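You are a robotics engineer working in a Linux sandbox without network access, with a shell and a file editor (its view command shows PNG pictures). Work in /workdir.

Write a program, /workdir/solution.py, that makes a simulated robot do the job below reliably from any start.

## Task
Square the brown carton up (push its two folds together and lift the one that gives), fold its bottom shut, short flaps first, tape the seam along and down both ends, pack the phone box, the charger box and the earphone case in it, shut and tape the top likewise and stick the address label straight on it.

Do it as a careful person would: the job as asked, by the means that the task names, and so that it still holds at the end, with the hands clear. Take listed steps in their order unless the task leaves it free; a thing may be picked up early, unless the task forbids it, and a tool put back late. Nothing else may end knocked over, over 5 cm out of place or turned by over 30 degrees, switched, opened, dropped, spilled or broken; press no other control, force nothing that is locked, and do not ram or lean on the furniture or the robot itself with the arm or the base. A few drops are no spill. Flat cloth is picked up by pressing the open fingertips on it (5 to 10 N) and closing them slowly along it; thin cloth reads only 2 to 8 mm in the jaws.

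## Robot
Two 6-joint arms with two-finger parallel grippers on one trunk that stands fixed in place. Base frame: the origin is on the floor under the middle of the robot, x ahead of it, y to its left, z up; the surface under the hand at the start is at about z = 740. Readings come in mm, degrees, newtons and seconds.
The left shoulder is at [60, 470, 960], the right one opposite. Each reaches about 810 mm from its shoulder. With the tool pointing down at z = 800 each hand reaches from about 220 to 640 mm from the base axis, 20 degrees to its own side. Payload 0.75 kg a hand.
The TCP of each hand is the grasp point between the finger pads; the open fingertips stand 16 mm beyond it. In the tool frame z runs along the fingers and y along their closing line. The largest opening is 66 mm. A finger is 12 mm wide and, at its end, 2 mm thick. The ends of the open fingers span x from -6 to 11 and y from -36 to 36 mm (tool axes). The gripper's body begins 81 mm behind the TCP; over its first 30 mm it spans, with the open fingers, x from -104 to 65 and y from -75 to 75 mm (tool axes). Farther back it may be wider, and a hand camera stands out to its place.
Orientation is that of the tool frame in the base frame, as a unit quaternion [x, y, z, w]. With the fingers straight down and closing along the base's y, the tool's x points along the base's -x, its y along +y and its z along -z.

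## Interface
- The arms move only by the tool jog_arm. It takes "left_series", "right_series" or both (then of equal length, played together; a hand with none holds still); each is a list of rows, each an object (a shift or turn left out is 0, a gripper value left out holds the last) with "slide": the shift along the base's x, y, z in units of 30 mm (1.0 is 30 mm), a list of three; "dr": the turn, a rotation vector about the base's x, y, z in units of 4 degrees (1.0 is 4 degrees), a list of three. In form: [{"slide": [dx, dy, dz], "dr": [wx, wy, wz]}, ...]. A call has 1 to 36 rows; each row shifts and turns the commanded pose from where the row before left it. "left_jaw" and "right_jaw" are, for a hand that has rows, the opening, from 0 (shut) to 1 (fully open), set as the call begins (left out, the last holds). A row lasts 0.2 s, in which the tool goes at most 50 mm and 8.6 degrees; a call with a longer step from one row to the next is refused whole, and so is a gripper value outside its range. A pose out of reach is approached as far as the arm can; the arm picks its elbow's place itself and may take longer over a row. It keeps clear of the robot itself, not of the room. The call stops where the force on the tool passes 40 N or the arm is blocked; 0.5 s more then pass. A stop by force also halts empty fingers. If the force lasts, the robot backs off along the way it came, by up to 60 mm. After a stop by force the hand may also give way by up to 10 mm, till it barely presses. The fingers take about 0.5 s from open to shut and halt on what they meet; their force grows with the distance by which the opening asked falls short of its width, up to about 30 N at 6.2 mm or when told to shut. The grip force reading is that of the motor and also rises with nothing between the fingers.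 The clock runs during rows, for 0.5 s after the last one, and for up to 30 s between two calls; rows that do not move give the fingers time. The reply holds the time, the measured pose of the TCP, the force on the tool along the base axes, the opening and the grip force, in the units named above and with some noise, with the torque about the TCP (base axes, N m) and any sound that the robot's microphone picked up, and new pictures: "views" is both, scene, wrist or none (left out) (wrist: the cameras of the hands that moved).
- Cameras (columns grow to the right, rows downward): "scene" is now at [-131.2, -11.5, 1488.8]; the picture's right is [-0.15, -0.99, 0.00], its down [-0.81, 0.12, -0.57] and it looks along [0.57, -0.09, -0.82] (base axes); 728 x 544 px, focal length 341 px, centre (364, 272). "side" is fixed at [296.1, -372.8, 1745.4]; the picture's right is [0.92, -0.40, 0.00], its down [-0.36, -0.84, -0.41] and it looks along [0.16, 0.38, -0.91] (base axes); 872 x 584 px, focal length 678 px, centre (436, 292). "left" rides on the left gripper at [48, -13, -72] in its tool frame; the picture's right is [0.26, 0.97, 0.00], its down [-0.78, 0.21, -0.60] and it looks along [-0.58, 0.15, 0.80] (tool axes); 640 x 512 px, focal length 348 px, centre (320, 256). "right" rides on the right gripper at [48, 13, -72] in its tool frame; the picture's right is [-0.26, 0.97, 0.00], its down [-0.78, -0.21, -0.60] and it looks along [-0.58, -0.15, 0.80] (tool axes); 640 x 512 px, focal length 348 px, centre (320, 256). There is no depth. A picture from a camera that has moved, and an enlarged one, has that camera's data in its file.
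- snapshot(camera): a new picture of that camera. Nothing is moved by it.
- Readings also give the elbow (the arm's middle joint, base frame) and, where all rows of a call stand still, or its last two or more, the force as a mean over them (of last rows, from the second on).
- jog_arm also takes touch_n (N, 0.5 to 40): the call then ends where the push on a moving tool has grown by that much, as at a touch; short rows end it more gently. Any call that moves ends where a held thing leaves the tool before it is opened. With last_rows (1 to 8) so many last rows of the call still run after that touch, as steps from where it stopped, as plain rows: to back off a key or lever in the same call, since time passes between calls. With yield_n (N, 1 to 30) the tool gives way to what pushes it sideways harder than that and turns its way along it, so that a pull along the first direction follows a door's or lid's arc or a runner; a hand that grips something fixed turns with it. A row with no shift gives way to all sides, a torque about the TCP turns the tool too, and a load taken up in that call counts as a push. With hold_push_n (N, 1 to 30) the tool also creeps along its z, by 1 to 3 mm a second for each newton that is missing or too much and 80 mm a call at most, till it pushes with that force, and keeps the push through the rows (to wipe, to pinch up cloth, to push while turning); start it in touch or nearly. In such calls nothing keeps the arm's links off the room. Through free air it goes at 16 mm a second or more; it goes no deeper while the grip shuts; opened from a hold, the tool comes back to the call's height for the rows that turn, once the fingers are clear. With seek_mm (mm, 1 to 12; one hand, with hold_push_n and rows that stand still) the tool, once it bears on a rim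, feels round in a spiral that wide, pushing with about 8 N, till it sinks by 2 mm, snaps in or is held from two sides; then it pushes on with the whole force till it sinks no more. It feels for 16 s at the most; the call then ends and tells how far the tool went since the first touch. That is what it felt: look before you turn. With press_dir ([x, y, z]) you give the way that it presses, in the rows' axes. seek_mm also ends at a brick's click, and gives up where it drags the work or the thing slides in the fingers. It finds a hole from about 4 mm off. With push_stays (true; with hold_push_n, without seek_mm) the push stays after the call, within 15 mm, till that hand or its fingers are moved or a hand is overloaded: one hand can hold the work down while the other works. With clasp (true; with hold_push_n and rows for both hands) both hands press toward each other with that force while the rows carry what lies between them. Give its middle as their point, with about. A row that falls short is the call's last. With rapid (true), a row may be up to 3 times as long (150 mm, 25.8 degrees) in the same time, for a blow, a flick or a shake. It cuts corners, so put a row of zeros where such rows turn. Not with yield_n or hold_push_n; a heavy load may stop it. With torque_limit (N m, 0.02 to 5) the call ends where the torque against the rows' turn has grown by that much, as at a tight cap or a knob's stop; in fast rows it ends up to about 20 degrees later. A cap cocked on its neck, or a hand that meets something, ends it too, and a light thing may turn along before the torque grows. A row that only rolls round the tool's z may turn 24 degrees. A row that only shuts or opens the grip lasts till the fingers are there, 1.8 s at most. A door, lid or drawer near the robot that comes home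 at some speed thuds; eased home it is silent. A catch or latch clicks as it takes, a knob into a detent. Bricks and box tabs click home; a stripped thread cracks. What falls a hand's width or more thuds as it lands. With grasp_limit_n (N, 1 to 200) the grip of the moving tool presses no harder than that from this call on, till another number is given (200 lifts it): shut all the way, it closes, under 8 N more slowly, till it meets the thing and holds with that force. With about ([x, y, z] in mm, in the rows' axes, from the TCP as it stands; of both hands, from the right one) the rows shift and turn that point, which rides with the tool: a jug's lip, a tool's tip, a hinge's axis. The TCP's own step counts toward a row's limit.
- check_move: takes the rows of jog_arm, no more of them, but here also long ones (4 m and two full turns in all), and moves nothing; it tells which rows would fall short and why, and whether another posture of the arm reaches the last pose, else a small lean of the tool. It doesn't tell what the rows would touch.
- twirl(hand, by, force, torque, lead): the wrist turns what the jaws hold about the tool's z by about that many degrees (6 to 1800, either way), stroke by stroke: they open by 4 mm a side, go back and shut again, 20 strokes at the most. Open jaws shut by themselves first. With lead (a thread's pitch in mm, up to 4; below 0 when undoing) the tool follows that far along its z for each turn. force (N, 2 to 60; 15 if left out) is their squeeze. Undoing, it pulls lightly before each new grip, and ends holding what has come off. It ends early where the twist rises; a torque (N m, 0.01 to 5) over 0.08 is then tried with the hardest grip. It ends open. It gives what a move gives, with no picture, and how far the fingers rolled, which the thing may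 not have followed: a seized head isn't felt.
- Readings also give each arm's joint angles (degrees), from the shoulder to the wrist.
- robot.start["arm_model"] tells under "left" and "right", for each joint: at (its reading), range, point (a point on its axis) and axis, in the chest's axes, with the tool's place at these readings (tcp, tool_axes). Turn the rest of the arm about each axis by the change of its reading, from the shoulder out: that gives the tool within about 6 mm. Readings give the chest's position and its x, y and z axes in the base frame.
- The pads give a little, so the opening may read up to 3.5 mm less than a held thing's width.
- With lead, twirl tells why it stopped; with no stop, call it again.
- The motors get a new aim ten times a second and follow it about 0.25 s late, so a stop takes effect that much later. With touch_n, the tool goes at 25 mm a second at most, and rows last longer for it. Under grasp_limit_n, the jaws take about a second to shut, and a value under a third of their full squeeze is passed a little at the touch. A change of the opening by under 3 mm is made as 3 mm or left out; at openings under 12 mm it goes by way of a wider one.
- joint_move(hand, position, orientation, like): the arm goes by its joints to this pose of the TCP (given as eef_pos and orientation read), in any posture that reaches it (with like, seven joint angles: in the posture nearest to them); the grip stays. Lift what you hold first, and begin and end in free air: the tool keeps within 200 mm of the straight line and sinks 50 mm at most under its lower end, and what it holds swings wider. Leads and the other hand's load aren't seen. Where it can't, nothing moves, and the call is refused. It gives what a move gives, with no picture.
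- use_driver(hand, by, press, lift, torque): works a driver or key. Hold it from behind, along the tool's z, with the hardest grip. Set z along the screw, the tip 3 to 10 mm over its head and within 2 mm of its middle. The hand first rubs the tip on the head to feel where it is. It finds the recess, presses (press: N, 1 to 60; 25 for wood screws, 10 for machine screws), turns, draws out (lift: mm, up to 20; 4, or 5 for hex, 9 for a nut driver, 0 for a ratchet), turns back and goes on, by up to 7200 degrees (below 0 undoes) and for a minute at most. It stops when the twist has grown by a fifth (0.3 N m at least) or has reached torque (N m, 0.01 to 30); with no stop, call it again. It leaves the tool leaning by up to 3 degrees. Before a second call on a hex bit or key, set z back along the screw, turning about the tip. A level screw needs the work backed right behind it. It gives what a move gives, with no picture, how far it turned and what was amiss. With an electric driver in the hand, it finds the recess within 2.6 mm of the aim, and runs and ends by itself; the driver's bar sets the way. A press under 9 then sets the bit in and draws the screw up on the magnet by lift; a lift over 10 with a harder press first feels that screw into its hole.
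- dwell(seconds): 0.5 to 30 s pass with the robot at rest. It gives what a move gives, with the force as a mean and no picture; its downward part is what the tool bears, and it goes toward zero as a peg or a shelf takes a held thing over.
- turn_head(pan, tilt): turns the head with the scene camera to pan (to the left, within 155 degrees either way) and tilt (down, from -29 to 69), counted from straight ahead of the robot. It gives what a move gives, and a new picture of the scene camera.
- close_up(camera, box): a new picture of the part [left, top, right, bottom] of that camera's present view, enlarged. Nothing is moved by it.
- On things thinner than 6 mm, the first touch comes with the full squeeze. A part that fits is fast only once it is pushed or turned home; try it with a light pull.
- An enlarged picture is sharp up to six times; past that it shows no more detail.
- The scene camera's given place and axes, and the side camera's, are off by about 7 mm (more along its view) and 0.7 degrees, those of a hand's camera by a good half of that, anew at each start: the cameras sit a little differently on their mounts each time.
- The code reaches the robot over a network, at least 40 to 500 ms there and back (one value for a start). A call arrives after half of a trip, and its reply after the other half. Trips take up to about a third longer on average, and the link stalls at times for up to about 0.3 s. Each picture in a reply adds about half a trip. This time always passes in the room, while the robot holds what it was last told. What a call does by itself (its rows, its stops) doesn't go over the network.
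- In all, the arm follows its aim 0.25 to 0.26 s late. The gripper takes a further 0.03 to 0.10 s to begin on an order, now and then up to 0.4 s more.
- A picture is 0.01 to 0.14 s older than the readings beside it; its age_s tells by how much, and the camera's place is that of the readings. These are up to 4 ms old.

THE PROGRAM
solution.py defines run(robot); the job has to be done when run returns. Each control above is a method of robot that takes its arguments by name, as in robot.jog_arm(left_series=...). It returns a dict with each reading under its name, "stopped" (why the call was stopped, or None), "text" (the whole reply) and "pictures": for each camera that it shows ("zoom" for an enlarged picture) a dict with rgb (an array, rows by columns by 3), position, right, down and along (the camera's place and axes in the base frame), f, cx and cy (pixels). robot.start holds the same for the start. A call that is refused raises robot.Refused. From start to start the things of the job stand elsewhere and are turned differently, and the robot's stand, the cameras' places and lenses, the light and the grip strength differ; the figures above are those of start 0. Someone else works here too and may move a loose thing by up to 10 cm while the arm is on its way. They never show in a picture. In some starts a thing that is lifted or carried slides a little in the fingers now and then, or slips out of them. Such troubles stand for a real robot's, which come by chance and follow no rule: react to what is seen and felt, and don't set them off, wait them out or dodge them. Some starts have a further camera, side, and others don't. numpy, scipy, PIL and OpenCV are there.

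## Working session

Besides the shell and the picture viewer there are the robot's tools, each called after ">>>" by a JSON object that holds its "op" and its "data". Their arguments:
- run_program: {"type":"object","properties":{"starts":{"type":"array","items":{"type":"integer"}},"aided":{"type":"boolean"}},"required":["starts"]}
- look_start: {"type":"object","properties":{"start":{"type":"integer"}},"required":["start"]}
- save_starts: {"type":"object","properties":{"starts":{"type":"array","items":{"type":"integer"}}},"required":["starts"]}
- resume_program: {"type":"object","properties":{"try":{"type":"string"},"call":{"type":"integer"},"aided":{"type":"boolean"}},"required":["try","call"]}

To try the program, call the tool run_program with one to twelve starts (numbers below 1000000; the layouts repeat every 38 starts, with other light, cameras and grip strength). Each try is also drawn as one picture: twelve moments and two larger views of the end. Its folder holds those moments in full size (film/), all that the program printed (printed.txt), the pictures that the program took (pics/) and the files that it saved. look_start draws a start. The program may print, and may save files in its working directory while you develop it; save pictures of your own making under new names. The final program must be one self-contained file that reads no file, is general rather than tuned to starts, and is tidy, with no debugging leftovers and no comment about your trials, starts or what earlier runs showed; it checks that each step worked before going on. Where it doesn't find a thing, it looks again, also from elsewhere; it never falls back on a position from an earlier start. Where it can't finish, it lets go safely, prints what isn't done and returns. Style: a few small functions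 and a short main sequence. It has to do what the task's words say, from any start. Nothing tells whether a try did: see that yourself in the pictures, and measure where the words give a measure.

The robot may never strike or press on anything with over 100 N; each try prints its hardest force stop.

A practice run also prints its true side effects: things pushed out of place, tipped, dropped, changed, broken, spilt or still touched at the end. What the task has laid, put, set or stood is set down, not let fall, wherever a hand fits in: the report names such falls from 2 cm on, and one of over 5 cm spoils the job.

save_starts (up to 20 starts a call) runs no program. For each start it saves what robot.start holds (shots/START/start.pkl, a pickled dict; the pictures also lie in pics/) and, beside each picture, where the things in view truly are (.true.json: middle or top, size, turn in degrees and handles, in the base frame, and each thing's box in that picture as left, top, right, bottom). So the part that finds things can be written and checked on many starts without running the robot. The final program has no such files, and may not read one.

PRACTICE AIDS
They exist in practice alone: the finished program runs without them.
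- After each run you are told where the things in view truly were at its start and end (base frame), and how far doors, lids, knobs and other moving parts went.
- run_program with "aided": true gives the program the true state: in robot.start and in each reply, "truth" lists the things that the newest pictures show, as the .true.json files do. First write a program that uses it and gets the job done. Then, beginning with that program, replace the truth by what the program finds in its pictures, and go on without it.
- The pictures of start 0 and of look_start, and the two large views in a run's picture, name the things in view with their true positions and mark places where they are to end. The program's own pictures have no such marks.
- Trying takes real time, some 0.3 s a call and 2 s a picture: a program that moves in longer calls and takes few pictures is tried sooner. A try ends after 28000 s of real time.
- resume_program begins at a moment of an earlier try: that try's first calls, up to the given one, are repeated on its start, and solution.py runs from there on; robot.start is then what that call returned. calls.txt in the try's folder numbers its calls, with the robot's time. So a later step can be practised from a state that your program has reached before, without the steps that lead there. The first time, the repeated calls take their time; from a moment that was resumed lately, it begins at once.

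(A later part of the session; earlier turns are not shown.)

```bash
cd /workdir; cat src/core.py
```

```text
"""Squares a flat carton up, tapes its bottom, packs it, tapes its top and labels it."""
import math
from collections import namedtuple
from contextlib import suppress
from functools import cache, cached_property, lru_cache
from itertools import combinations, islice, product

import cv2
import numpy as np
from scipy.spatial.transform import Rotation

X, Y, Z = np.eye(3)
ZERO = np.zeros(3)
TABLE = 740.0


class Trouble(Exception):
    """A step did not work out."""


# ---------------------------------------------------------------- geometry

# A place, an orientation, and the force that the hand is to exert there.
Pose = namedtuple('Pose', 'p R force', defaults=(ZERO,))
# A block on the table: the middle of its base, the way of its length, and its length, width and height.
Thing = namedtuple('Thing', 'centre along size')


def vec(*values):
    return np.array(values, float)


def norm(v):
    return math.hypot(*v)


def cross(a, b):
    return vec(a[1] * b[2] - a[2] * b[1], a[2] * b[0] - a[0] * b[2], a[0] * b[1] - a[1] * b[0])


def unit(v):
    return np.asarray(v, float) / norm(v)


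def sin(degrees):
    return math.sin(math.radians(degrees))


def cos(degrees):
    return math.cos(math.radians(degrees))


def wrap(degrees, period=360):
    return (degrees + period / 2) % period - period / 2


def level(yaw):
    """The horizontal direction with this yaw."""
    return vec(cos(yaw), sin(yaw), 0)


def compass(count):
    """Horizontal directions all round."""
    angles = (np.arange(count) + 0.5) * 2 * math.pi / count
    return np.c_[np.cos(angles), np.sin(angles), 0 * angles]


def yaw_of(v):
    return math.degrees(math.atan2(v[1], v[0]))


def at_height(p, z):
    return vec(p[0], p[1], z)


def rotation(degrees):
    return cv2.Rodrigues(np.radians(degrees))[0]


def turn(axis, degrees):
    return rotation(unit(axis) * degrees)


def turn_between(a, b):
    """Rotation vector in degrees that takes orientation a to b."""
    return np.degrees(Rotation.from_matrix(b @ a.T).as_rotvec())


def frame(z, x=None, y=None):
    """The orientation with this z axis whose x or y axis is nearest to the one given."""
    z = unit(z)
    x = unit(cross(cross(z, x) if y is None else y, z))
    return np.c_[x, cross(z, x), z]


def blend(a, b, s):
    return Pose(a.p + s * (b.p - a.p), rotation(turn_between(a.R, b.R) * s) @ a.R, a.force + s * (b.force - a.force))


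def shifted(pose, shift, force=ZERO):
    return Pose(pose.p + shift, pose.R, force)


def distances(points, thing):
    """How far points are from a thing."""
    local = (points - thing.centre) @ np.c_[thing.along, cross(Z, thing.along), Z]
    beyond = np.c_[np.abs(local[:, :2]) - np.divide(thing.size[:2], 2), local[:, 2] - thing.size[2]]
    return np.linalg.norm(np.maximum(beyond, 0), axis=1) + np.minimum(beyond.max(1), 0)


# ---------------------------------------------------------------- arms

SHOULDER = vec(60, -470, 960)       # of the right arm; the left one is its mirror image
UPPER_ARM, FOREARM, HAND, ELBOW_SET = 305.9, 300.0, 200.0, 11.31
JOINT_LOW = vec(-173, -102, 28, -176, 4, -176)      # the wrist is never taken through its stretched posture
JOINT_HIGH = vec(173, 68, 176, 176, 124, 176)
STIFFNESS = vec(1.5, 3.8, 3.4, 0.9, 1.8, 0.17) * 1000       # N mm per degree
FRICTION = vec(0.1, 0.62, 0.45, 0.2, 0.26, 0.2)             # degrees by which a moving joint trails
SAG = 7.6                                                   # N of its own weight that the arm does not make up for
FINGERTIPS = Pose(vec(0, 0, 16), np.eye(3))
# Balls that make up a hand without its fingers: x, y, z in the tool frame, and radius.
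HAND_BALLS = np.array([(0, -60, -96, 16), (0, 60, -96, 16), (0, -25, -100, 22), (0, 25, -100, 22), (46, 0, -78, 22),
                       (-55, 0, -102, 22), (-102, 0, -112, 26), (0, 0, -145, 36), (0, 0, -200, 34)], float)


class Arm:
    """Kinematics of one arm, and the aims that make its soft joints follow a path and press as asked.

    Poses are those of the working frame: the fingertips, or the part of a held thing that does the work.
    """

    def __init__(self, name):
        self.name = name
        self.side = 1 if name == 'left' else -1
        self.mirror = np.diag([1.0, -self.side, 1.0])
        self.camera = Camera(name, self)
        self.work, self.load, self.cargo = FINGERTIPS, 0.0, []
        self.force = ZERO
        self.offsets = np.zeros(6)      # true joint angles less their readings
        self.way = np.zeros(6)
        self.leads = np.array([-FRICTION, FRICTION])
        self.joints = self.goal = self.aim = self.width = None

    def tcp(self, q):
        upper, fore = 90 - q[1] - ELBOW_SET, 90 - q[1] - q[2]
        wrist = (level(q[0]) * (UPPER_ARM * cos(upper) + FOREARM * cos(fore))
                 + Z * (UPPER_ARM * sin(upper) + FOREARM * sin(fore)))
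        T = rotation(Z * q[0]) @ rotation(Y * -fore) @ rotation(X * q[3]) @ rotation(Y * q[4]) @ rotation(X * q[5])
        R = np.c_[-T[:, 2], T[:, 1], T[:, 0]]
        return Pose(self.mirror @ (SHOULDER + wrist + HAND * R[:, 2]), self.mirror @ R @ self.mirror)

    def pose_at(self, q):
        p, R, _ = self.tcp(q)
        return Pose(p + R @ self.work.p, R @ self.work.R)

    @property
    def pose(self):
        """Where the working frame is."""
        return self.pose_at(self.joints)

    @property
    def target(self):
        """Where the working frame was last sent."""
        return self.pose_at(self.goal)._replace(force=self.force)

    @property
    def busy(self):
        """Whether the hand holds something, or holds it down."""
        return bool(self.load) or self.force.any()

    def hold(self, pose, weight, cargo):
        """Makes the frame of a held thing, which is at this pose, the working frame; cargo is its balls in that frame."""
        p, R, _ = self.tcp(self.joints)
        self.work, self.load, self.cargo = Pose(R.T @ (pose.p - p), R.T @ pose.R), weight, cargo

    def holding_at(self, pose):
        """The working frame's pose when the fingertips are at this one."""
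        return Pose(pose.p + pose.R @ (self.work.p - FINGERTIPS.p), pose.R @ self.work.R)

    def release(self):
        self.work, self.load, self.cargo = FINGERTIPS, 0.0, []

    def posture(self, pose):
        """The joint angles that put the working frame at this pose; None if there are none."""
        R = pose.R @ self.work.R.T
        wrist = self.mirror @ (pose.p - R @ self.work.p - HAND * R[:, 2]) - SHOULDER
        span, out = norm(wrist), norm(wrist[:2])
        if not 60 < span < UPPER_ARM + FOREARM:
            return None
        upper = math.atan2(wrist[2], out) + math.acos((UPPER_ARM ** 2 + span ** 2 - FOREARM ** 2) / (2 * UPPER_ARM * span))
        fore = math.degrees(math.atan2(wrist[2] - UPPER_ARM * math.sin(upper), out - UPPER_ARM * math.cos(upper)))
        q1, q2 = yaw_of(wrist), 90 - math.degrees(upper) - ELBOW_SET
        R = self.mirror @ R @ self.mirror
        T = rotation(Y * fore) @ rotation(Z * -q1) @ np.c_[R[:, 2], R[:, 1], -R[:, 0]]
        q = vec(q1, q2, 90 - fore - q2, yaw_of((-T[2, 0], T[1, 0])), math.degrees(math.acos(np.clip(T[0, 0], -1, 1))),
                yaw_of((T[0, 2], T[0, 1])))
        return q if np.all(q - self.offsets > JOINT_LOW) and np.all(q - self.offsets < JOINT_HIGH) else None

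    def solve(self, pose, near=None):
        q = self.posture(pose)
        if q is None or near is not None and np.abs(q - near).max() > 50:
            raise Trouble(f'the {self.name} hand cannot reach {np.round(pose.p)}')
        return q

    def reaches(self, pose):
        """Whether the arm gets there with its elbow well bent and its wrist off its limits."""
        q = self.posture(pose)
        return q is not None and q[2] > 48 and q[4] > 13 and np.abs(q[[3, 5]]).max() < 162

    def homeward(self, point):
        """The horizontal direction from a point to the shoulder."""
        return unit(at_height(self.mirror @ SHOULDER - point, 0))

    def raised(self, pose, height):
        """A pose this far above another, tipped toward the shoulder if it can't be reached otherwise."""
        axis = cross(Z, self.homeward(pose.p))
        poses = [Pose(pose.p + height * Z, turn(axis, lean) @ pose.R) for lean in range(0, 45, 4)]
        return next(filter(self.reaches, poses), poses[0])

    def hand_balls(self, pose, opening):
        """The middles and radii of balls that make up the hand at this pose, with its fingers that far apart."""
        fingers = [(0, side * (opening / 2 + 0.1 * back), 16 - back, 3 + 0.17 * back) for side in (-1, 1) for back in (2, 25, 55)]
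        balls = np.vstack([HAND_BALLS, fingers])
        return pose.p + (balls[:, :3] - self.work.p) @ self.work.R @ pose.R.T, balls[:, 3]

    def clearance(self, pose, things, opening):
        """The least room between things and the hand with what it holds."""
        middles, radii = self.hand_balls(pose, opening)
        for middle, radius in self.cargo:
            middles, radii = np.vstack([middles, pose.p + pose.R @ middle]), np.r_[radii, radius]
        return min([(distances(middles, thing) - radii).min() for thing in things], default=math.inf)

    def limbs(self):
        """The arm as it stands, in groups of balls (middles, radii) whose hulls hold it."""
        q, (middles, radii) = self.joints, self.hand_balls(self.pose, self.width)
        elbow = self.mirror @ (SHOULDER + UPPER_ARM * (level(q[0]) * sin(q[1] + ELBOW_SET) + Z * cos(q[1] + ELBOW_SET)))
        middles, radii = np.vstack([middles, elbow, self.mirror @ SHOULDER]), np.r_[radii + 4, 55, 55]
        return [(middles[group], radii[group]) for group in ([0, 1, 4, 7, 8], [5, 6, 7], [9, 11, 0, 2], [12, 14, 1, 3], [8, 15], [15, 16])]

    def levers(self, q, point):
        """Shift in mm, per radian of each joint, of a point fixed in the tool frame."""
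        places = [self.tcp(q + 0.01 * step) for step in np.vstack([np.zeros(6), np.eye(6)])]
        places = np.array([p + R @ point for p, R, _ in places])
        return (places[1:] - places[0]) / math.radians(0.01)

    def lead_to(self, q, force):
        """The aim for the next row: ahead of q by what friction, weight and the wanted force take up."""
        step = q - self.goal
        self.way = np.clip(self.way + step / 0.08, -1, 1)
        self.goal, self.force = q, force
        torque = self.levers(q, vec(0, 0, -0.7 * HAND))[:, 2] * SAG
        if self.load or force.any():
            torque += self.levers(q, self.work.p) @ force + self.levers(q, self.work.p / 2)[:, 2] * self.load
        return self.tcp(q - self.offsets + (self.leads * [1 - self.way, 1 + self.way]).sum(0) / 2 + torque / STIFFNESS)

    def learn(self):
        """Takes from what the joints are off by, in free air, how far ahead their aims have to be."""
        error = self.goal - self.joints
        self.leads = self.leads + error * np.array([self.way < -0.5, self.way > 0.5])
        self.leads = np.clip(self.leads, -3 * FRICTION - 0.5, 3 * FRICTION + 0.5)
        self.way = np.where(np.abs(error) > 0.1, np.sign(error), self.way)

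    def set_offsets(self, offsets):
        self.joints, self.goal = self.joints + offsets - self.offsets, self.goal + offsets - self.offsets
        self.offsets = offsets

    def lag(self):
        """How far the working frame is short of where it was sent."""
        return self.target.p - self.pose.p


def row_count(a, b, mm, degrees):
    return max(1, math.ceil(max(norm(b.p - a.p) / mm, norm(turn_between(a.R, b.R)) / degrees,
                                norm(b.force - a.force) / 3) - 1e-6))


class Rig:
    """The robot, with moves along poses for one arm or both."""

    def __init__(self, robot):
        self.robot = robot
        self.left, self.right = self.arms = Arm('left'), Arm('right')
        self.head = Camera('scene')
        self.heard = []
        self.scene = Scene()
        self.read(robot.start)
        for arm in self.arms:
            self.restart(arm)
            arm.aim = Pose(arm.aim.p + 8 * Z, frame(-Z, y=Y))

    def read(self, reply):
        for arm in self.arms:
            if arm.name + '_width' in reply:
                arm.joints = np.delete(vec(*reply[arm.name + '_joint angles']), 2) + arm.offsets
                arm.width = reply[arm.name + '_width']
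        for line in reply['text'].split('\n'):
            if line.startswith('heard:'):
                self.heard += line[6:].replace(',', ' ').split()
        return reply

    def call(self, control, **arguments):
        try:
            return self.read(getattr(self.robot, control)(**arguments))
        except self.robot.Refused as refusal:
            raise Trouble(f'{control} was refused: {refusal}')

    @staticmethod
    def restart(arm):
        """After a stop the controller goes on from where the arm is."""
        arm.goal, arm.aim, arm.force = arm.joints, arm.tcp(arm.joints - arm.offsets), ZERO
        arm.way = np.zeros(6)

    def move(self, paths, speed=25, jaws=None, rest=0, **options):
        """Takes the arms along their paths, {arm: pose or poses}, in step; speed is in mm a row."""
        paths = {arm: [path] if isinstance(path, Pose) else list(path) for arm, path in paths.items()}
        here = {arm: arm.target for arm in paths}
        tracks = {arm: [(arm.goal, arm.force)] for arm in paths}
        for i in range(max(map(len, paths.values()))):
            there = {arm: path[min(i, len(path) - 1)] for arm, path in paths.items()}
            rows = max(row_count(here[arm], there[arm], speed, min(6, 2 + speed / 5)) for arm in paths)
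            for arm, track in tracks.items():
                for row in range(1, rows + 1):
                    pose = blend(here[arm], there[arm], row / rows)
                    track.append((arm.solve(pose, near=track[-1][0]), pose.force))
            here = there
        self.play({arm: track[1:] + track[-1:] * rest for arm, track in tracks.items()}, jaws, **options)

    def route(self, arm, pose, opening):
        """Joint angles, a row apart, on the lowest way to a pose that keeps the hand off the obstacles."""
        def room(q):
            return arm.clearance(arm.pose_at(q), obstacles, opening)

        end, obstacles, routes = arm.solve(pose), self.scene.obstacles(), []
        for height in (0, 40, 80, 130, 190):
            try:
                stops = [arm.goal] + [arm.solve(arm.raised(arm.pose_at(q), height)) for q in (arm.goal, end) if height] + [end]
            except Trouble:
                break
            route = [a + (b - a) * s for a, b in zip(stops, stops[1:])
                     for s in np.linspace(0, 1, 2 + int(np.abs((b - a) / vec(4, 4, 4, 7, 7, 8)).max()))[1:]]
            routes.append((min(map(room, route)), route))
            if routes[-1][0] > min(25, room(arm.goal) - 2, room(end) - 2):
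                break
        return max(routes, key=lambda route: route[0])[1]

    def swing(self, poses, jaws=None):
        """Takes the arms through free air to their poses, {arm: pose}."""
        routes = {arm: self.route(arm, pose, max(arm.width, (jaws or {}).get(arm, 0))) for arm, pose in poses.items()}
        rows = max(map(len, routes.values()))
        self.play({arm: [(route[min(row, len(route) - 1)], ZERO) for row in range(rows)] for arm, route in routes.items()}, jaws)

    def play(self, tracks, jaws=None, **options):
        """Sends rows that lead the arms through their tracks of (joint angles, force)."""
        series = {arm: [] for arm in tracks}
        for steps in zip(*tracks.values()):
            aims = {arm: arm.lead_to(*step) for arm, step in zip(tracks, steps)}
            parts = max(row_count(arm.aim, aim, 48, 8.3) for arm, aim in aims.items())
            for arm, aim in aims.items():
                series[arm] += parts * [{'slide': list((aim.p - arm.aim.p) / 30 / parts),
                                         'dr': list(turn_between(arm.aim.R, aim.R) / 4 / parts)}]
                arm.aim = aim
        options.update({arm.name + '_jaw': float(np.clip(mm / 66, 0, 1)) for arm, mm in (jaws or {}).items()})
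        for first in range(0, max(map(len, series.values())), 36):
            reply = self.call('jog_arm', **{arm.name + '_series': rows[first:first + 36]
                                            for arm, rows in series.items()}, **options)
            if reply['stopped'] or 'out of reach' in reply['text']:
                for arm in self.arms if reply['stopped'] else tracks:
                    self.restart(arm)
                raise Trouble(reply['stopped'] or 'an arm was in its own way or the other one\'s')

    def settle(self, *arms, within=1.5):
        """Corrects what the arms, in free air, are off by."""
        for _ in range(3):
            off = [arm for arm in arms if norm(arm.lag()) > within]
            if not off:
                break
            for arm in off:
                arm.learn()
            self.play({arm: [(arm.goal, arm.force)] for arm in off})

    def reach(self, paths, **options):
        self.move(paths, **options)
        self.settle(*paths)

    def feel(self, ways, most=30):
        """Edges the arms on the way they came, {arm: direction}, until each is held up; tells whether all were."""
        trails = {arm: [arm.pose.p @ way] for arm, way in ways.items()}
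        for _ in range(int(most / 3)):
            self.move({arm: shifted(arm.target, 3 * ways[arm], arm.force) for arm in trails})
            for arm, trail in list(trails.items()):
                trail.append(arm.pose.p @ ways[arm])
                if len(trail) > 2 and trail[-1] - trail[-3] < 2.2:
                    del trails[arm]
            if not trails:
                return True
        return False

    def grip(self, arm, opening, **options):
        """Sets the opening in mm and gives the fingers time."""
        self.play({arm: [(arm.goal, arm.force)] * 4}, {arm: opening}, **options)

    def retire(self, *arms):
        """Takes the hands that are not busy up and aside, out of the head's view of the table."""
        homes = {arm: Pose(vec(280, 520 * arm.side, 1060), frame(-Z, x=-X)) for arm in arms or self.arms if not arm.busy}
        away = {arm: home for arm, home in homes.items() if norm(arm.target.p - home.p) > 5}
        if away:
            self.swing(away)

    def wait(self, seconds):
        parts = math.ceil(seconds / 30)
        for _ in range(parts):
            self.call('dwell', seconds=seconds / parts)


def leaning(toward, lean, x=None, y=None):
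    """Fingers down, with the hand tipped toward this horizontal direction."""
    return frame(-Z * cos(lean) - toward * sin(lean), x=x, y=y)
```

```bash
cd /workdir; cat src/sight.py; cat src/find.py
```

```text
# ---------------------------------------------------------------- cameras

# The right hand's camera in its tool frame, and a block round one finger.
HAND_CAMERA = Pose(vec(48, 13, -72), frame(vec(-0.58, -0.15, 0.8), x=vec(-0.26, 0.97, 0)))
FINGER = np.array([(x * way, y, z) for way in (1, -1) for x, y, z in
                   ((8, -2, 18), (8, 5, 18), (16, 14, -8), (26, 42, -45), (26, -2, -45), (26, -2, -75), (26, 42, -75))], float)
DIRECTIONS = np.arange(0, 180, 15)
# A picture with the camera that took it, the readings of the camera's arm, and the limbs of the others.
Shot = namedtuple('Shot', 'camera picture joints width limbs')


class Camera:
    """The head's camera or a hand's, and by how much it is off from where it is said to be."""

    def __init__(self, name, arm=None):
        self.name, self.arm = name, arm
        self.spread = vec(4, 4, 4, 0.4, 0.4, 0.4, 1.5, 0.5, 0.5, 3, 3, 3) if arm else vec(10, 10, 10, 0.7, 0.7, 0.7)
        self.errors = 0 * self.spread       # shift and turn on the mount, then the offsets of the arm's joints
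        self.whole = None

    def shot(self, rig, picture):
        readings = (self.arm.joints - self.arm.offsets, self.arm.width) if self.arm else (None, None)
        return Shot(self, picture, *readings, [limb for arm in rig.arms if arm is not self.arm for limb in arm.limbs()])

    def pose(self, shot, errors):
        """Where the camera truly was for a shot."""
        p, R = vec(*shot.picture['position']), frame(shot.picture['along'], x=shot.picture['right'])
        if not self.arm:
            return Pose(p + errors[:3], rotation(errors[3:]) @ R)
        read, true = self.arm.tcp(shot.joints), self.arm.tcp(shot.joints + errors[6:])
        return Pose(true.p + true.R @ (read.R.T @ (p - read.p) + errors[:3]), true.R @ rotation(errors[3:6]) @ read.R.T @ R)

    def aiming(self, place, point, roll=0.0):
        """The fingertips' pose that has this hand's camera at place, looking at point."""
        mirror = self.arm.mirror
        mount = mirror @ HAND_CAMERA.R @ np.diag([mirror[1, 1], 1, 1])
        R = frame(point - place, y=Z) @ turn(Z, roll) @ mount.T
        return Pose(place + R @ (FINGERTIPS.p - mirror @ HAND_CAMERA.p), R)


class View:
    """A picture, placed in the room."""

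    def __init__(self, shot):
        self.shot, self.rgb, self.f = shot, shot.picture['rgb'], shot.picture['f']
        self.centre = vec(shot.picture['cx'], shot.picture['cy']) - 0.5
        self.p, self.R, _ = shot.camera.pose(shot, shot.camera.errors)
        self.blurred = {}

    def pixels(self, points):
        local = (points - self.p) @ self.R
        return local[..., :2] / np.maximum(local[..., 2:], 1) * self.f + self.centre

    def rays(self, pixels):
        """Unit directions, in the camera's axes, through these pixels."""
        rays = np.c_[(pixels - self.centre) / self.f, np.ones(len(pixels))]
        return rays / np.linalg.norm(rays, axis=1, keepdims=True)

    @cached_property
    def free(self):
        """Where the robot is not in the picture."""
        free, arm = np.ones(self.rgb.shape[:2], np.uint8), self.shot.camera.arm
        hulls = [(middles + compass(10)[:, None] @ frame(middles[0] - self.p, x=self.R[:, 0]).T * radii[:, None]).reshape(-1, 3)
                 for middles, radii in self.shot.limbs]
        for side in (1, -1) if arm else ():
            p, R, _ = arm.tcp(self.shot.joints + arm.offsets)
            hulls.append(p + ((FINGER + Y * self.shot.width / 2) * (1, side, 1)) @ R.T)
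        for corners in hulls:
            if ((corners - self.p) @ self.R[:, 2]).mean() > 0:
                cv2.fillConvexPoly(free, cv2.convexHull(np.int32(np.clip(self.pixels(corners), -2e4, 2e4))), 0)
        return free

    @cached_property
    def features(self):
        """Rays through marked spots, and what these spots look like."""
        grey = np.log(cv2.cvtColor(self.rgb, cv2.COLOR_RGB2GRAY) + np.float32(12))
        even = np.uint8(np.clip(128 + 110 * (grey - cv2.GaussianBlur(grey, (0, 0), 25)), 0, 255))
        spots, looks = cv2.SIFT_create(1200, contrastThreshold=0.02, enable_precise_upscale=True,
                                       ).detectAndCompute(even, cv2.erode(self.free, np.ones((9, 9))))
        if len(spots) < 10:
            return np.zeros((0, 3)), np.zeros((0, 128))
        return self.rays(np.array([spot.pt for spot in spots])), np.sqrt(looks / looks.sum(1, keepdims=True))

    @cached_property
    def ridges(self):
        """For each of the directions, how clearly an edge runs that way through each pixel: from 0 to 1."""
        image = cv2.GaussianBlur(np.float32(self.rgb), (0, 0), 0.9)
        dx, dy = cv2.Sobel(image, -1, 1, 0), cv2.Sobel(image, -1, 0, 1)
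        slopes = (cv2.filter2D(dy * cos(angle) - dx * sin(angle), -1, streak(angle, 5)) for angle in DIRECTIONS)
        strengths = np.array([cv2.transform(slope * slope, np.ones((1, 3))) for slope in slopes])
        usual = np.exp(cv2.GaussianBlur(np.log(strengths.mean(0) + 4), (0, 0), 14))
        crests = [strength >= cv2.dilate(strength, np.uint8(streak(angle + 90, 1) > 0.1)) for strength, angle in zip(strengths, DIRECTIONS)]
        return (crests & (strengths > 0.6 * strengths.max(0))) * self.free * strengths / (strengths + 7 * usual)

    def nearness(self, reach):
        """The ridges, spread over about this many pixels, less what is found by chance."""
        reach = max(1, round(reach))
        if reach not in self.blurred:
            disc = cv2.getStructuringElement(cv2.MORPH_ELLIPSE, (reach // 2 * 2 + 1,) * 2)
            maps = [cv2.GaussianBlur(cv2.dilate(cv2.blur(ridge, (3, 3)) * 3 if reach > 2 else ridge, disc), (0, 0), reach / 2.5) for ridge in self.ridges]
            self.blurred[reach] = np.pad([near - cv2.blur(near, (8 * reach + 1,) * 2) for near in maps], ((0, 0), (1, 1), (1, 1))).astype(np.float16)
        return self.blurred[reach]

    def trace(self, points, ways):
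        """The pixels of points on edges, and the unit directions in which these edges run there."""
        pixels = self.pixels(points)
        ways = self.pixels(points + ways) - pixels
        return pixels, ways / (np.linalg.norm(ways, axis=-1, keepdims=True) + 1e-9)

    def sample(self, maps, pixels, ways):
        """The values of a padded stack of maps, one for each direction."""
        which = np.rint(np.arctan2(ways[..., 1], ways[..., 0]) / math.pi * len(DIRECTIONS)).astype(int) % len(DIRECTIONS)
        column, row = (np.clip(pixels[..., i] + 1.5, 0, maps.shape[2 - i] - 1).astype(int) for i in (0, 1))
        return maps[which, row, column].astype(np.float32)

    def shows(self, points):
        pixels = np.rint(np.clip(self.pixels(points), -1, self.rgb.shape[1::-1])).astype(int) + 1
        return np.pad(self.free, 1)[pixels[..., 1], pixels[..., 0]] > 0


def streak(angle, reach):
    """A kernel that averages along a line."""
    x, y = np.meshgrid(*[np.arange(-reach, reach + 1)] * 2)
    kernel = np.maximum(0, 1 - np.abs(y * cos(angle) - x * sin(angle))) * (np.hypot(x, y) < reach + 0.5)
    return np.float32(kernel / kernel.sum())


def look(rig, camera):
    """All that a camera sees."""
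    camera.whole = camera.shot(rig, rig.call('snapshot', camera=camera.name)['pictures'][camera.name])
    return View(camera.whole)


def look_at(rig, camera, point, radius):
    """What a camera sees within about this radius of a point, enlarged."""
    whole = View(camera.whole) if camera.whole and not camera.arm else look(rig, camera)
    size = vec(*whole.rgb.shape[1::-1])
    half = np.clip(radius * whole.f / norm(point - whole.p) / size[0], 1 / 12, 1 / 2) * size
    if half[0] > 0.4 * size[0] and camera.arm:
        return whole
    middle = np.clip(whole.pixels(point), half, size - half)
    box = [int(round(value)) for value in (*(middle - half), *(middle + half))]
    return View(camera.shot(rig, rig.call('close_up', camera=camera.name, box=box)['pictures']['zoom']))


# ---------------------------------------------------------------- calibration

def matches(a, b):
    """Pairs of rays with which two views see the same spots."""
    (rays_a, looks_a), (rays_b, looks_b) = a.features, b.features
    if not len(rays_a) or not len(rays_b) or norm(a.p - b.p) < 20:
        return np.zeros((0, 6))
    alike = looks_a @ looks_b.T
    partner, (second, best) = alike.argmax(1), np.partition(alike, -2, axis=1)[:, -2:].T
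    sure = (alike.argmax(0)[partner] == np.arange(len(partner))) & (1 - best < 0.64 * (1 - second))
    pairs = np.c_[rays_a[sure], rays_b[partner[sure]]]
    pairs = pairs[np.abs(miss(b.p - a.p, pairs[:, :3] @ a.R.T, pairs[:, 3:] @ b.R.T)) < 12]
    if len(pairs) < 14:
        return pairs[:0]
    agree = cv2.findEssentialMat(pairs[:, :2] / pairs[:, 2:3], pairs[:, 3:5] / pairs[:, 5:], np.eye(3), cv2.RANSAC, 0.999, 0.003)[1]
    agree = np.zeros(len(pairs), bool) if agree is None else agree.ravel() > 0
    return pairs[agree] if agree.sum() > max(12, 0.4 * len(pairs)) else pairs[:0]


def miss(baseline, rays_a, rays_b):
    """By how many degrees pairs of rays from two places fail to meet."""
    scale = np.sqrt((np.cross(baseline, rays_a) ** 2 + np.cross(baseline, rays_b) ** 2).sum(-1) + 1e-6)
    return np.degrees((baseline * np.cross(rays_a, rays_b)).sum(-1) / scale)


def fit(residuals, start, spread, scales):
    """Robust least squares, less tolerant with each scale, for values that lie within about spread of start.

    Gives the values, and how uncertain they still are.
    """
    values = start
    for scale in scales:
        now = residuals(values)
        slopes = np.array([residuals(values + step) - now for step in np.diag(spread * 1e-3)]) * 1e3
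        weighted = slopes / (1 + (now / scale) ** 2) ** 2 / scale ** 2
        covariance = np.linalg.inv(weighted @ slopes.T + np.eye(len(start)))
        values = values - spread * (covariance @ (weighted @ now + (values - start) / spread))
    return values, spread * np.sqrt(np.diag(covariance))


def fit_cameras(cameras, views):
    """Finds the errors of cameras and joints that make the views agree; tells how uncertain the wrists still are, in degrees."""
    found = [(i, j, matches(views[i], views[j])[:120]) for i, j in combinations(range(len(views)), 2)]
    first, second = np.repeat([(i, j) for i, j, _ in found], [len(pairs) for _, _, pairs in found], axis=0).T
    pairs = np.vstack([pairs for _, _, pairs in found])
    spread = np.concatenate([camera.spread for camera in cameras])

    def errors_in(values):
        return dict(zip(cameras, np.split(values, np.cumsum([len(camera.spread) for camera in cameras]))))

    def misses(values):
        errors = errors_in(values)
        poses = [view.shot.camera.pose(view.shot, errors[view.shot.camera]) for view in views]
        p, R = np.array([pose.p for pose in poses]), np.array([pose.R for pose in poses])
        return miss(p[second] - p[first], np.einsum('nij,nj->ni', R[first], pairs[:, :3]), np.einsum('nij,nj->ni', R[second], pairs[:, 3:]))

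    values, doubt = fit(misses, 0 * spread, spread, (5, 4, 2, 1, 0.5, 0.3, 0.2, 0.15, 0.15))
    for camera, errors in errors_in(values).items():
        camera.errors = errors
        if camera.arm:
            camera.arm.set_offsets(errors[6:])
    return max(doubts[9:11].max() for camera, doubts in errors_in(doubt).items() if camera.arm)


def calibration_poses(arm):
    """Varied poses, high over the table, from which a hand's camera sees the printed things at the back."""
    draw = np.random.default_rng(0).uniform
    while True:
        place = vec(draw(250, 520), 140 * arm.side - 110 + draw(-190, 190), draw(940, 1120))
        point = vec(draw(520, 700), 110 * arm.side - 70 + draw(-200, 200), 800)
        pose = arm.camera.aiming(place, point, draw(-150, 150))
        q = arm.posture(pose)
        if (q is not None and q[2] > 55 and q[4] > 22 and np.abs(q[[3, 5]]).max() < 135 and pose.p[0] < 520
                and arm.clearance(pose, [Thing(TABLE * Z, X, (2000, 2000, 100))], 66) > 45):
            yield pose


def calibrate(rig):
    """Learns from pictures how far the joints' readings and the cameras' places are off."""
    rig.retire()
    rig.head.whole = rig.head.shot(rig, rig.call('turn_head', pan=-11, tilt=52)['pictures']['scene'])
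    views = [look_at(rig, rig.head, point, 290) for point in (vec(680, -260, 830), vec(640, 200, 810), vec(420, 60, TABLE))]
    poses = {arm: calibration_poses(arm) for arm in rig.arms}
    for count in (10, 8):
        for arm in rig.arms:
            for pose in sorted(islice(poses[arm], count), key=lambda pose: arm.solve(pose)[5]):
                rig.swing({arm: pose})
                views.append(look(rig, arm.camera))
            rig.retire(arm)
        doubt = fit_cameras([rig.head, rig.left.camera, rig.right.camera], views)
        if doubt < 0.15:
            return
    raise Trouble('the cameras show too little to calibrate the arms')


def views_of(rig, point, radius):
    """Ever more views of a place: the head's with the free hands out of the way, a wider one, then these hands' own, too."""
    rig.retire()
    yield [look_at(rig, rig.head, point, radius)]
    views = [look_at(rig, rig.head, point, 1.3 * radius)]
    yield views
    for arm in sorted((arm for arm in rig.arms if not arm.busy), key=lambda arm: -arm.side * point[1]):
        place = point + arm.homeward(point) * max(170, norm(arm.mirror @ SHOULDER - point) - 470)
        rig.swing({arm: arm.camera.aiming(at_height(place, 1120), point)}, jaws={arm: 66})
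        views = views + [look(rig, arm.camera)]
        rig.retire(arm)
        yield views
# ---------------------------------------------------------------- finding things by their edges

# Points on the edges of something, the ways these edges run, and the blocks (middle, axes, half sizes) that can hide them.
# A model makes such a shape from some values, the first of them x, y and yaw, and from the place of the eye.
Shape = namedtuple('Shape', 'points ways blocks')
# A model's values, and how well its edges then agree with the pictures.
Match = namedtuple('Match', 'values score')


@cache
def block_edges(size, spacing):
    points, ways = [], []
    for axis, length in enumerate(size):
        count = round(length / spacing)
        for corner in {(a * size[axis - 2] / 2, b * size[axis - 1] / 2) for a in (-1, 1) for b in (-1, 1)}:
            points += [np.roll((length * ((i + 0.5) / count - 0.5), *corner), axis) for i in range(count)]
            ways += count * [np.eye(3)[axis]]
    return np.array(points), np.array(ways)


def block(middle, size, axes=np.eye(3), spacing=8):
    points, ways = block_edges(size, spacing)
    return Shape(middle + points @ axes.T, ways @ axes.T, [(middle, axes, np.divide(size, 2))])


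def ring(middle, radius, count):
    return Shape(middle + compass(count) * radius, np.cross(Z, compass(count)), [])


def drum(middle, radius, width, eye, count):
    """The near face of a cylinder about z, the half of its far rim that shows, and its sides."""
    near, facing = Z * math.copysign(width / 2, eye[2] - middle[2]), turn(Z, yaw_of(eye - middle) - 90)
    rim = compass(count)[:count // 2] @ facing.T
    sides = [middle + facing[:, 0] * radius * side + near * part for side in (-1, 1) for part in np.linspace(-0.8, 0.8, 6)]
    return joined(ring(middle + near, radius, count), Shape(middle - near + rim * radius, np.cross(Z, rim), []), Shape(sides, 12 * [Z], []))


def pebble(middle, size, eye):
    """The outline of a block with well rounded edges."""
    reach = compass(90) @ frame(middle - eye, x=vec(1, 0.1, 0)).T * np.divide(size, 2)
    rim = np.cbrt(reach) / (np.abs(reach) ** (4 / 3)).sum(1, keepdims=True) ** 0.25 * np.divide(size, 2)
    run = np.cumsum(np.linalg.norm(rim - np.roll(rim, 1, axis=0), axis=1))
    points = np.array([np.interp(np.linspace(0, run[-1], 41), run, column, period=run[-1]) for column in rim.T]).T
    return Shape(middle + (points[1:] + points[:-1]) / 2, np.diff(points, axis=0), [])


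def joined(*shapes):
    return Shape(np.vstack([shape.points for shape in shapes]), np.vstack([shape.ways for shape in shapes]),
                 [solid for shape in shapes for solid in shape.blocks])


def placed(shape, p, R):
    return Shape(p + shape.points @ R.T, shape.ways @ R.T, [(p + R @ middle, R @ axes, half) for middle, axes, half in shape.blocks])


def on_table(make):
    """The model of a thing that stands on the table; make gives its shape from the eye's place and the further values."""
    def model(values, eye):
        p, R = vec(*values[:2], TABLE), turn(Z, values[2])
        return placed(make((eye - p) @ R, *values[3:]), p, R)
    return model


def in_sight(view, shape):
    """Which points of a shape none of its own blocks hides."""
    clear = np.ones(len(shape.points), bool)
    for middle, axes, half in shape.blocks:
        starts, ends = (shape.points - middle) @ axes, (view.p - middle) @ axes
        crossings = (np.multiply.outer((-1, 1), np.maximum(half - 0.3, 0))[:, None] - starts) / (ends - starts + 1e-9)
        enter, leave = crossings.min(0).max(1), crossings.max(0).min(1)
        clear &= (leave <= np.maximum(enter, 0)) | (enter > 1)
    return np.flatnonzero(clear)


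def agreement(views, model, values, tolerance, shifts=ZERO[None], most=1000):
    """How well the edges of a model, moved by each of the shifts, lie on those in the views."""
    total, count = 0.0, 0
    for view in views:
        shape = model(values, view.p)
        chosen = in_sight(view, shape)
        chosen = chosen[::1 + len(chosen) // most]
        near = view.nearness(tolerance * view.f / 100 / math.ceil(norm(shape.points.mean(0) - view.p) / 100))
        points = shape.points[chosen] + shifts[:, None]
        total += view.sample(near, *view.trace(points, shape.ways[chosen])).sum(1)
        count += 0.3 * len(chosen) + 0.7 * view.shows(points).sum(1)
    return total / count


def scan(views, model, guess, reach, swing, step, keep=1):
    """The best few places, within reach in x and y and swing in yaw of a guess, on a grid with this step in mm."""
    shifts = np.array([(x, y, 0) for x in steps(reach[0], step) for y in steps(reach[1], step)])
    radius = np.linalg.norm(model(guess, views[0].p).points[:, :2] - guess[:2], axis=1).max()
    moves = [np.pad(vec(0, 0, yaw), (0, len(guess) - 3)) for yaw in steps(swing, math.degrees(1.3 * step / radius))]
    scores = np.array([agreement(views, model, guess + move, step, shifts, 100 if len(shifts) > 200 else 300) for move in moves])
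    best = []
    for _ in range(keep):
        i, j = np.unravel_index(scores.argmax(), scores.shape)
        best.append(guess + moves[i] + np.pad(shifts[j], (0, len(guess) - 3)))
        scores[max(0, i - 2):i + 3, np.linalg.norm(shifts - shifts[j], axis=1) < 2.5 * step] = -1
    return best


def evidence(view, shape):
    """How much of a shape's edges a view bears out, less how much it does not; edges that coincide there count once."""
    chosen = np.intersect1d(in_sight(view, shape), np.flatnonzero(view.shows(shape.points)))
    scale = view.f / norm(shape.points.mean(0) - view.p)
    pixels, ways = map(np.float32, view.trace(shape.points[chosen], shape.ways[chosen]))
    along, across = (axes @ pixels.T - (axes * pixels).sum(1)[:, None] for axes in (ways, ways[:, ::-1] * np.float32((1, -1))))
    overlap = np.exp(-np.minimum((along ** 2 / 64 + across ** 2 / 16) / scale ** 2 + 4 - 4 * (ways @ ways.T) ** 2, 20)).sum(1)
    return ((view.sample(view.nearness(4 * scale), pixels, ways) - 0.27) / overlap).sum()


def tune(views, model, values, index, options):
    """The values with one of them changed to the option that suits the views best; in doubt, it stays about as it is."""
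    def merit(option):
        return sum(evidence(view, model(option, view.p)) for view in views) + 2 * math.exp(-((option - values)[index] / 14) ** 2)

    return max((np.where(np.arange(len(values)) == index, option, values) for option in options), key=merit)


def steps(reach, step):
    return np.linspace(-reach, reach, 2 * math.ceil(reach / step) + 1)


def refine(views, model, values, spread, reaches=(4, 2.5, 1.5)):
    """Draws the edges of a model onto the nearest clear ones, within these reaches in mm."""
    for reach in reaches:
        pulls = []
        for view in views:
            shape = model(values, view.p)
            chosen = in_sight(view, shape)
            scale = view.f / norm(shape.points.mean(0) - view.p)
            pixels, ways = view.trace(shape.points[chosen], shape.ways[chosen])
            normals, offsets = ways[:, ::-1] * (-1, 1), steps(max(2, 1.5 * reach * scale), 0.5)
            clarity = view.sample(view.nearness(1), pixels + normals * offsets[:, None, None], ways)
            nearest = (clarity * np.exp(-(offsets[:, None] / offsets[-1]) ** 2)).argmax(0)
            weights = np.maximum(clarity[nearest, np.arange(len(chosen))], 0) * min(1, 1 / scale)
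            pulls.append((view, chosen, pixels + normals * offsets[nearest, None], normals * weights[:, None]))

        def residuals(values):
            return np.concatenate([((view.pixels(model(values, view.p).points[chosen]) - goals) * normals).sum(1)
                                   for view, chosen, goals, normals in pulls])

        values = fit(residuals, values, spread, (reach / 2, reach / 4))[0]
    return Match(values, np.mean([agreement(views, model, values, tolerance) for tolerance in (2, 5)]))


def locate(views, model, guesses, reach, swing, step=6, keep=2, spread=vec(10, 10, 5)):
    """The best match of a model within reach and swing of some guesses."""
    found = [values for guess in guesses for values in scan(views, model, guess, reach, swing, step, keep)]
    found = [scan(views, model, values, (step, step), min(swing, 5), 3)[0] for values in found]
    return max((refine(views, model, values, spread) for values in found), key=lambda match: match.score)


def plan_of(view, tint, x, y, height=0.0):
    """A weighted sum of log red, green and blue, on a level grid."""
    points = np.dstack(np.meshgrid(x, y, [TABLE + height], indexing='ij'))
    shade = np.log(view.rgb + np.float32(12)) @ np.float32(tint)
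    return cv2.remap(shade, np.float32(view.pixels(points)), None, cv2.INTER_LINEAR, None, cv2.BORDER_REPLICATE)


def contrasts(view, kind, middle, reach):
    """The places within reach of a middle, and by how much the colour of this kind of thing stands out at each."""
    x, y = (middle[i] + steps(reach[i] + 60, 4) for i in (0, 1))
    plan = plan_of(view, kind.tint, x, y, kind.height)
    contrast = cv2.GaussianBlur(plan, (0, 0), kind.radius / 8) - cv2.GaussianBlur(plan, (0, 0), kind.radius / 3)
    return np.dstack(np.meshgrid(x, y, indexing='ij'))[12:-12, 12:-12], contrast[12:-12, 12:-12]


def search(views, kind, guess, reach, swing):
    """The best match in outline and colour of a kind of thing, among the places that either points to."""
    def match_near(place):
        values, score = locate(views, kind.model, [vec(*place[:2], guess[2])], (45, 45), swing, 5)
        return Match(values, score * np.clip(max(contrasts(view, kind, values, (8, 8))[1].max() for view in views) / 0.12, 0, 1))

    places, contrast = contrasts(views[0], kind, guess, reach)
    peaks = contrast >= cv2.dilate(contrast, np.ones((15, 15)))
    places = [*places[peaks][np.argsort(-contrast[peaks])[:3]], *scan(views, kind.model, guess, reach, swing, 8, 3)]
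    return max(map(match_near, places), key=lambda match: match.score)


# ---------------------------------------------------------------- what the things look like

LONG, SHORT, WALL, FLAP, CARD = 220.0, 150.0, 96.0, 76.0, 3.3      # inner sizes of the carton, and its thickness
SIZES = {'phone box': (140, 58, 34), 'charger box': (75, 50, 34), 'earphone case': (58, 46, 24), 'label': (114, 76, 75)}
# The gun's frame: the origin in the roller, x from the handle to the roller, y to the blade's side.
GUN_HANDLE, GUN_HUB, GUN_HEIGHT = vec(-235, 32.6, 0), vec(-105.2, 59.7, 0), 29.0
UPRIGHT, SHUT = (0, 0, 0, 0), (90, 90, 90, 90)


def tube(skew, upper=UPRIGHT, lower=UPRIGHT):
    """The carton about its middle, skew degrees off square, with its flaps folded in by these angles from side x on."""
    a, b, parts = X * LONG / 2, level(90 + skew) * SHORT / 2, []
    for side, (middle, half) in enumerate(((a, b), (b, -a), (-a, -b), (-b, a))):
        along, outward, length, hinge = unit(half), cross(unit(half), Z), (SHORT, LONG)[side % 2], WALL / 2 - (3.7, 0)[side % 2]
        middle = middle + outward * CARD / 2
        parts.append(block(middle, (length, CARD, 2 * hinge), np.c_[along, outward, Z], 10))
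        for up, angle in ((Z, upper[side]), (-Z, lower[side])):
            way = up * cos(angle) - outward * sin(angle)
            parts.append(block(middle + up * hinge + way * FLAP / 2, (length - 5, CARD, FLAP), np.c_[along, cross(way, along), way], 10))
    return joined(*parts)


@lru_cache
def lying_tube(opening):
    """The carton on a long wall, its left fold toward x, with the middle of its upper wall over the origin."""
    return placed(tube(90 - opening), vec(SHORT / 2 * cos(opening), 0, CARD + SHORT / 2 * sin(opening)), np.c_[X, Z, -Y])


def gun_shape(eye):
    return joined(drum(GUN_HUB, 54, 48, eye, 48), ring(GUN_HUB + 24 * Z, 38, 36), drum(ZERO, 12, 52, eye, 16),
                  block(GUN_HANDLE + 5 * X, (125, 22, 26), spacing=6))


# A model, and the thing's most telling patch: weights of log red, green and blue that mark it, its height and its radius.
Kind = namedtuple('Kind', 'model tint height radius')
KINDS = {
    'phone box': Kind(on_table(lambda eye: block(17 * Z, SIZES['phone box'], spacing=6)), (-0.2, 0.4, 0.6), 28, 45),
    'charger box': Kind(on_table(lambda eye: block(17 * Z, SIZES['charger box'], spacing=4)), (1, -0.5, -0.3), 12, 28),
    'earphone case': Kind(on_table(lambda eye: pebble(12 * Z, (59, 46.5, 26), eye)), (-0.7, 1, -0.3), 14, 24),
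    'label': Kind(on_table(lambda eye: block(75 * Z, (114, 76, 0), spacing=5)), (0.3, 0.3, 0.4), 75, 38),
    'tape gun': Kind(on_table(lambda eye: placed(gun_shape(eye - GUN_HEIGHT * Z + GUN_HUB), GUN_HEIGHT * Z - GUN_HUB, np.eye(3))), (-1, 0, 1), 54, 30),
}
LYING = on_table(lambda eye, opening=2: lying_tube(opening))
BOTTOM_UP = on_table(lambda eye, skew, *flaps: placed(tube(skew, flaps), Z * (FLAP + WALL / 2), np.eye(3)))
TOP_UP = on_table(lambda eye, skew, *flaps: placed(tube(skew, flaps, SHUT), Z * (CARD / 2 + WALL / 2), np.eye(3)))


def bare_wood(view):
    """The x at which the table begins, and the y at which the mat does."""
    x, y = np.arange(200, 400, 4), np.arange(130, 330, 4)
    edge = x[np.diff(np.percentile(plan_of(view, (1, 0, -1), x, np.arange(-400, 150, 8)), 35, axis=1)).argmax()] + 14
    return edge, y[np.diff(np.median(plan_of(view, (-1, 0, 1), edge + np.arange(20, 260, 6), y), axis=0)).argmax()] + 2
```

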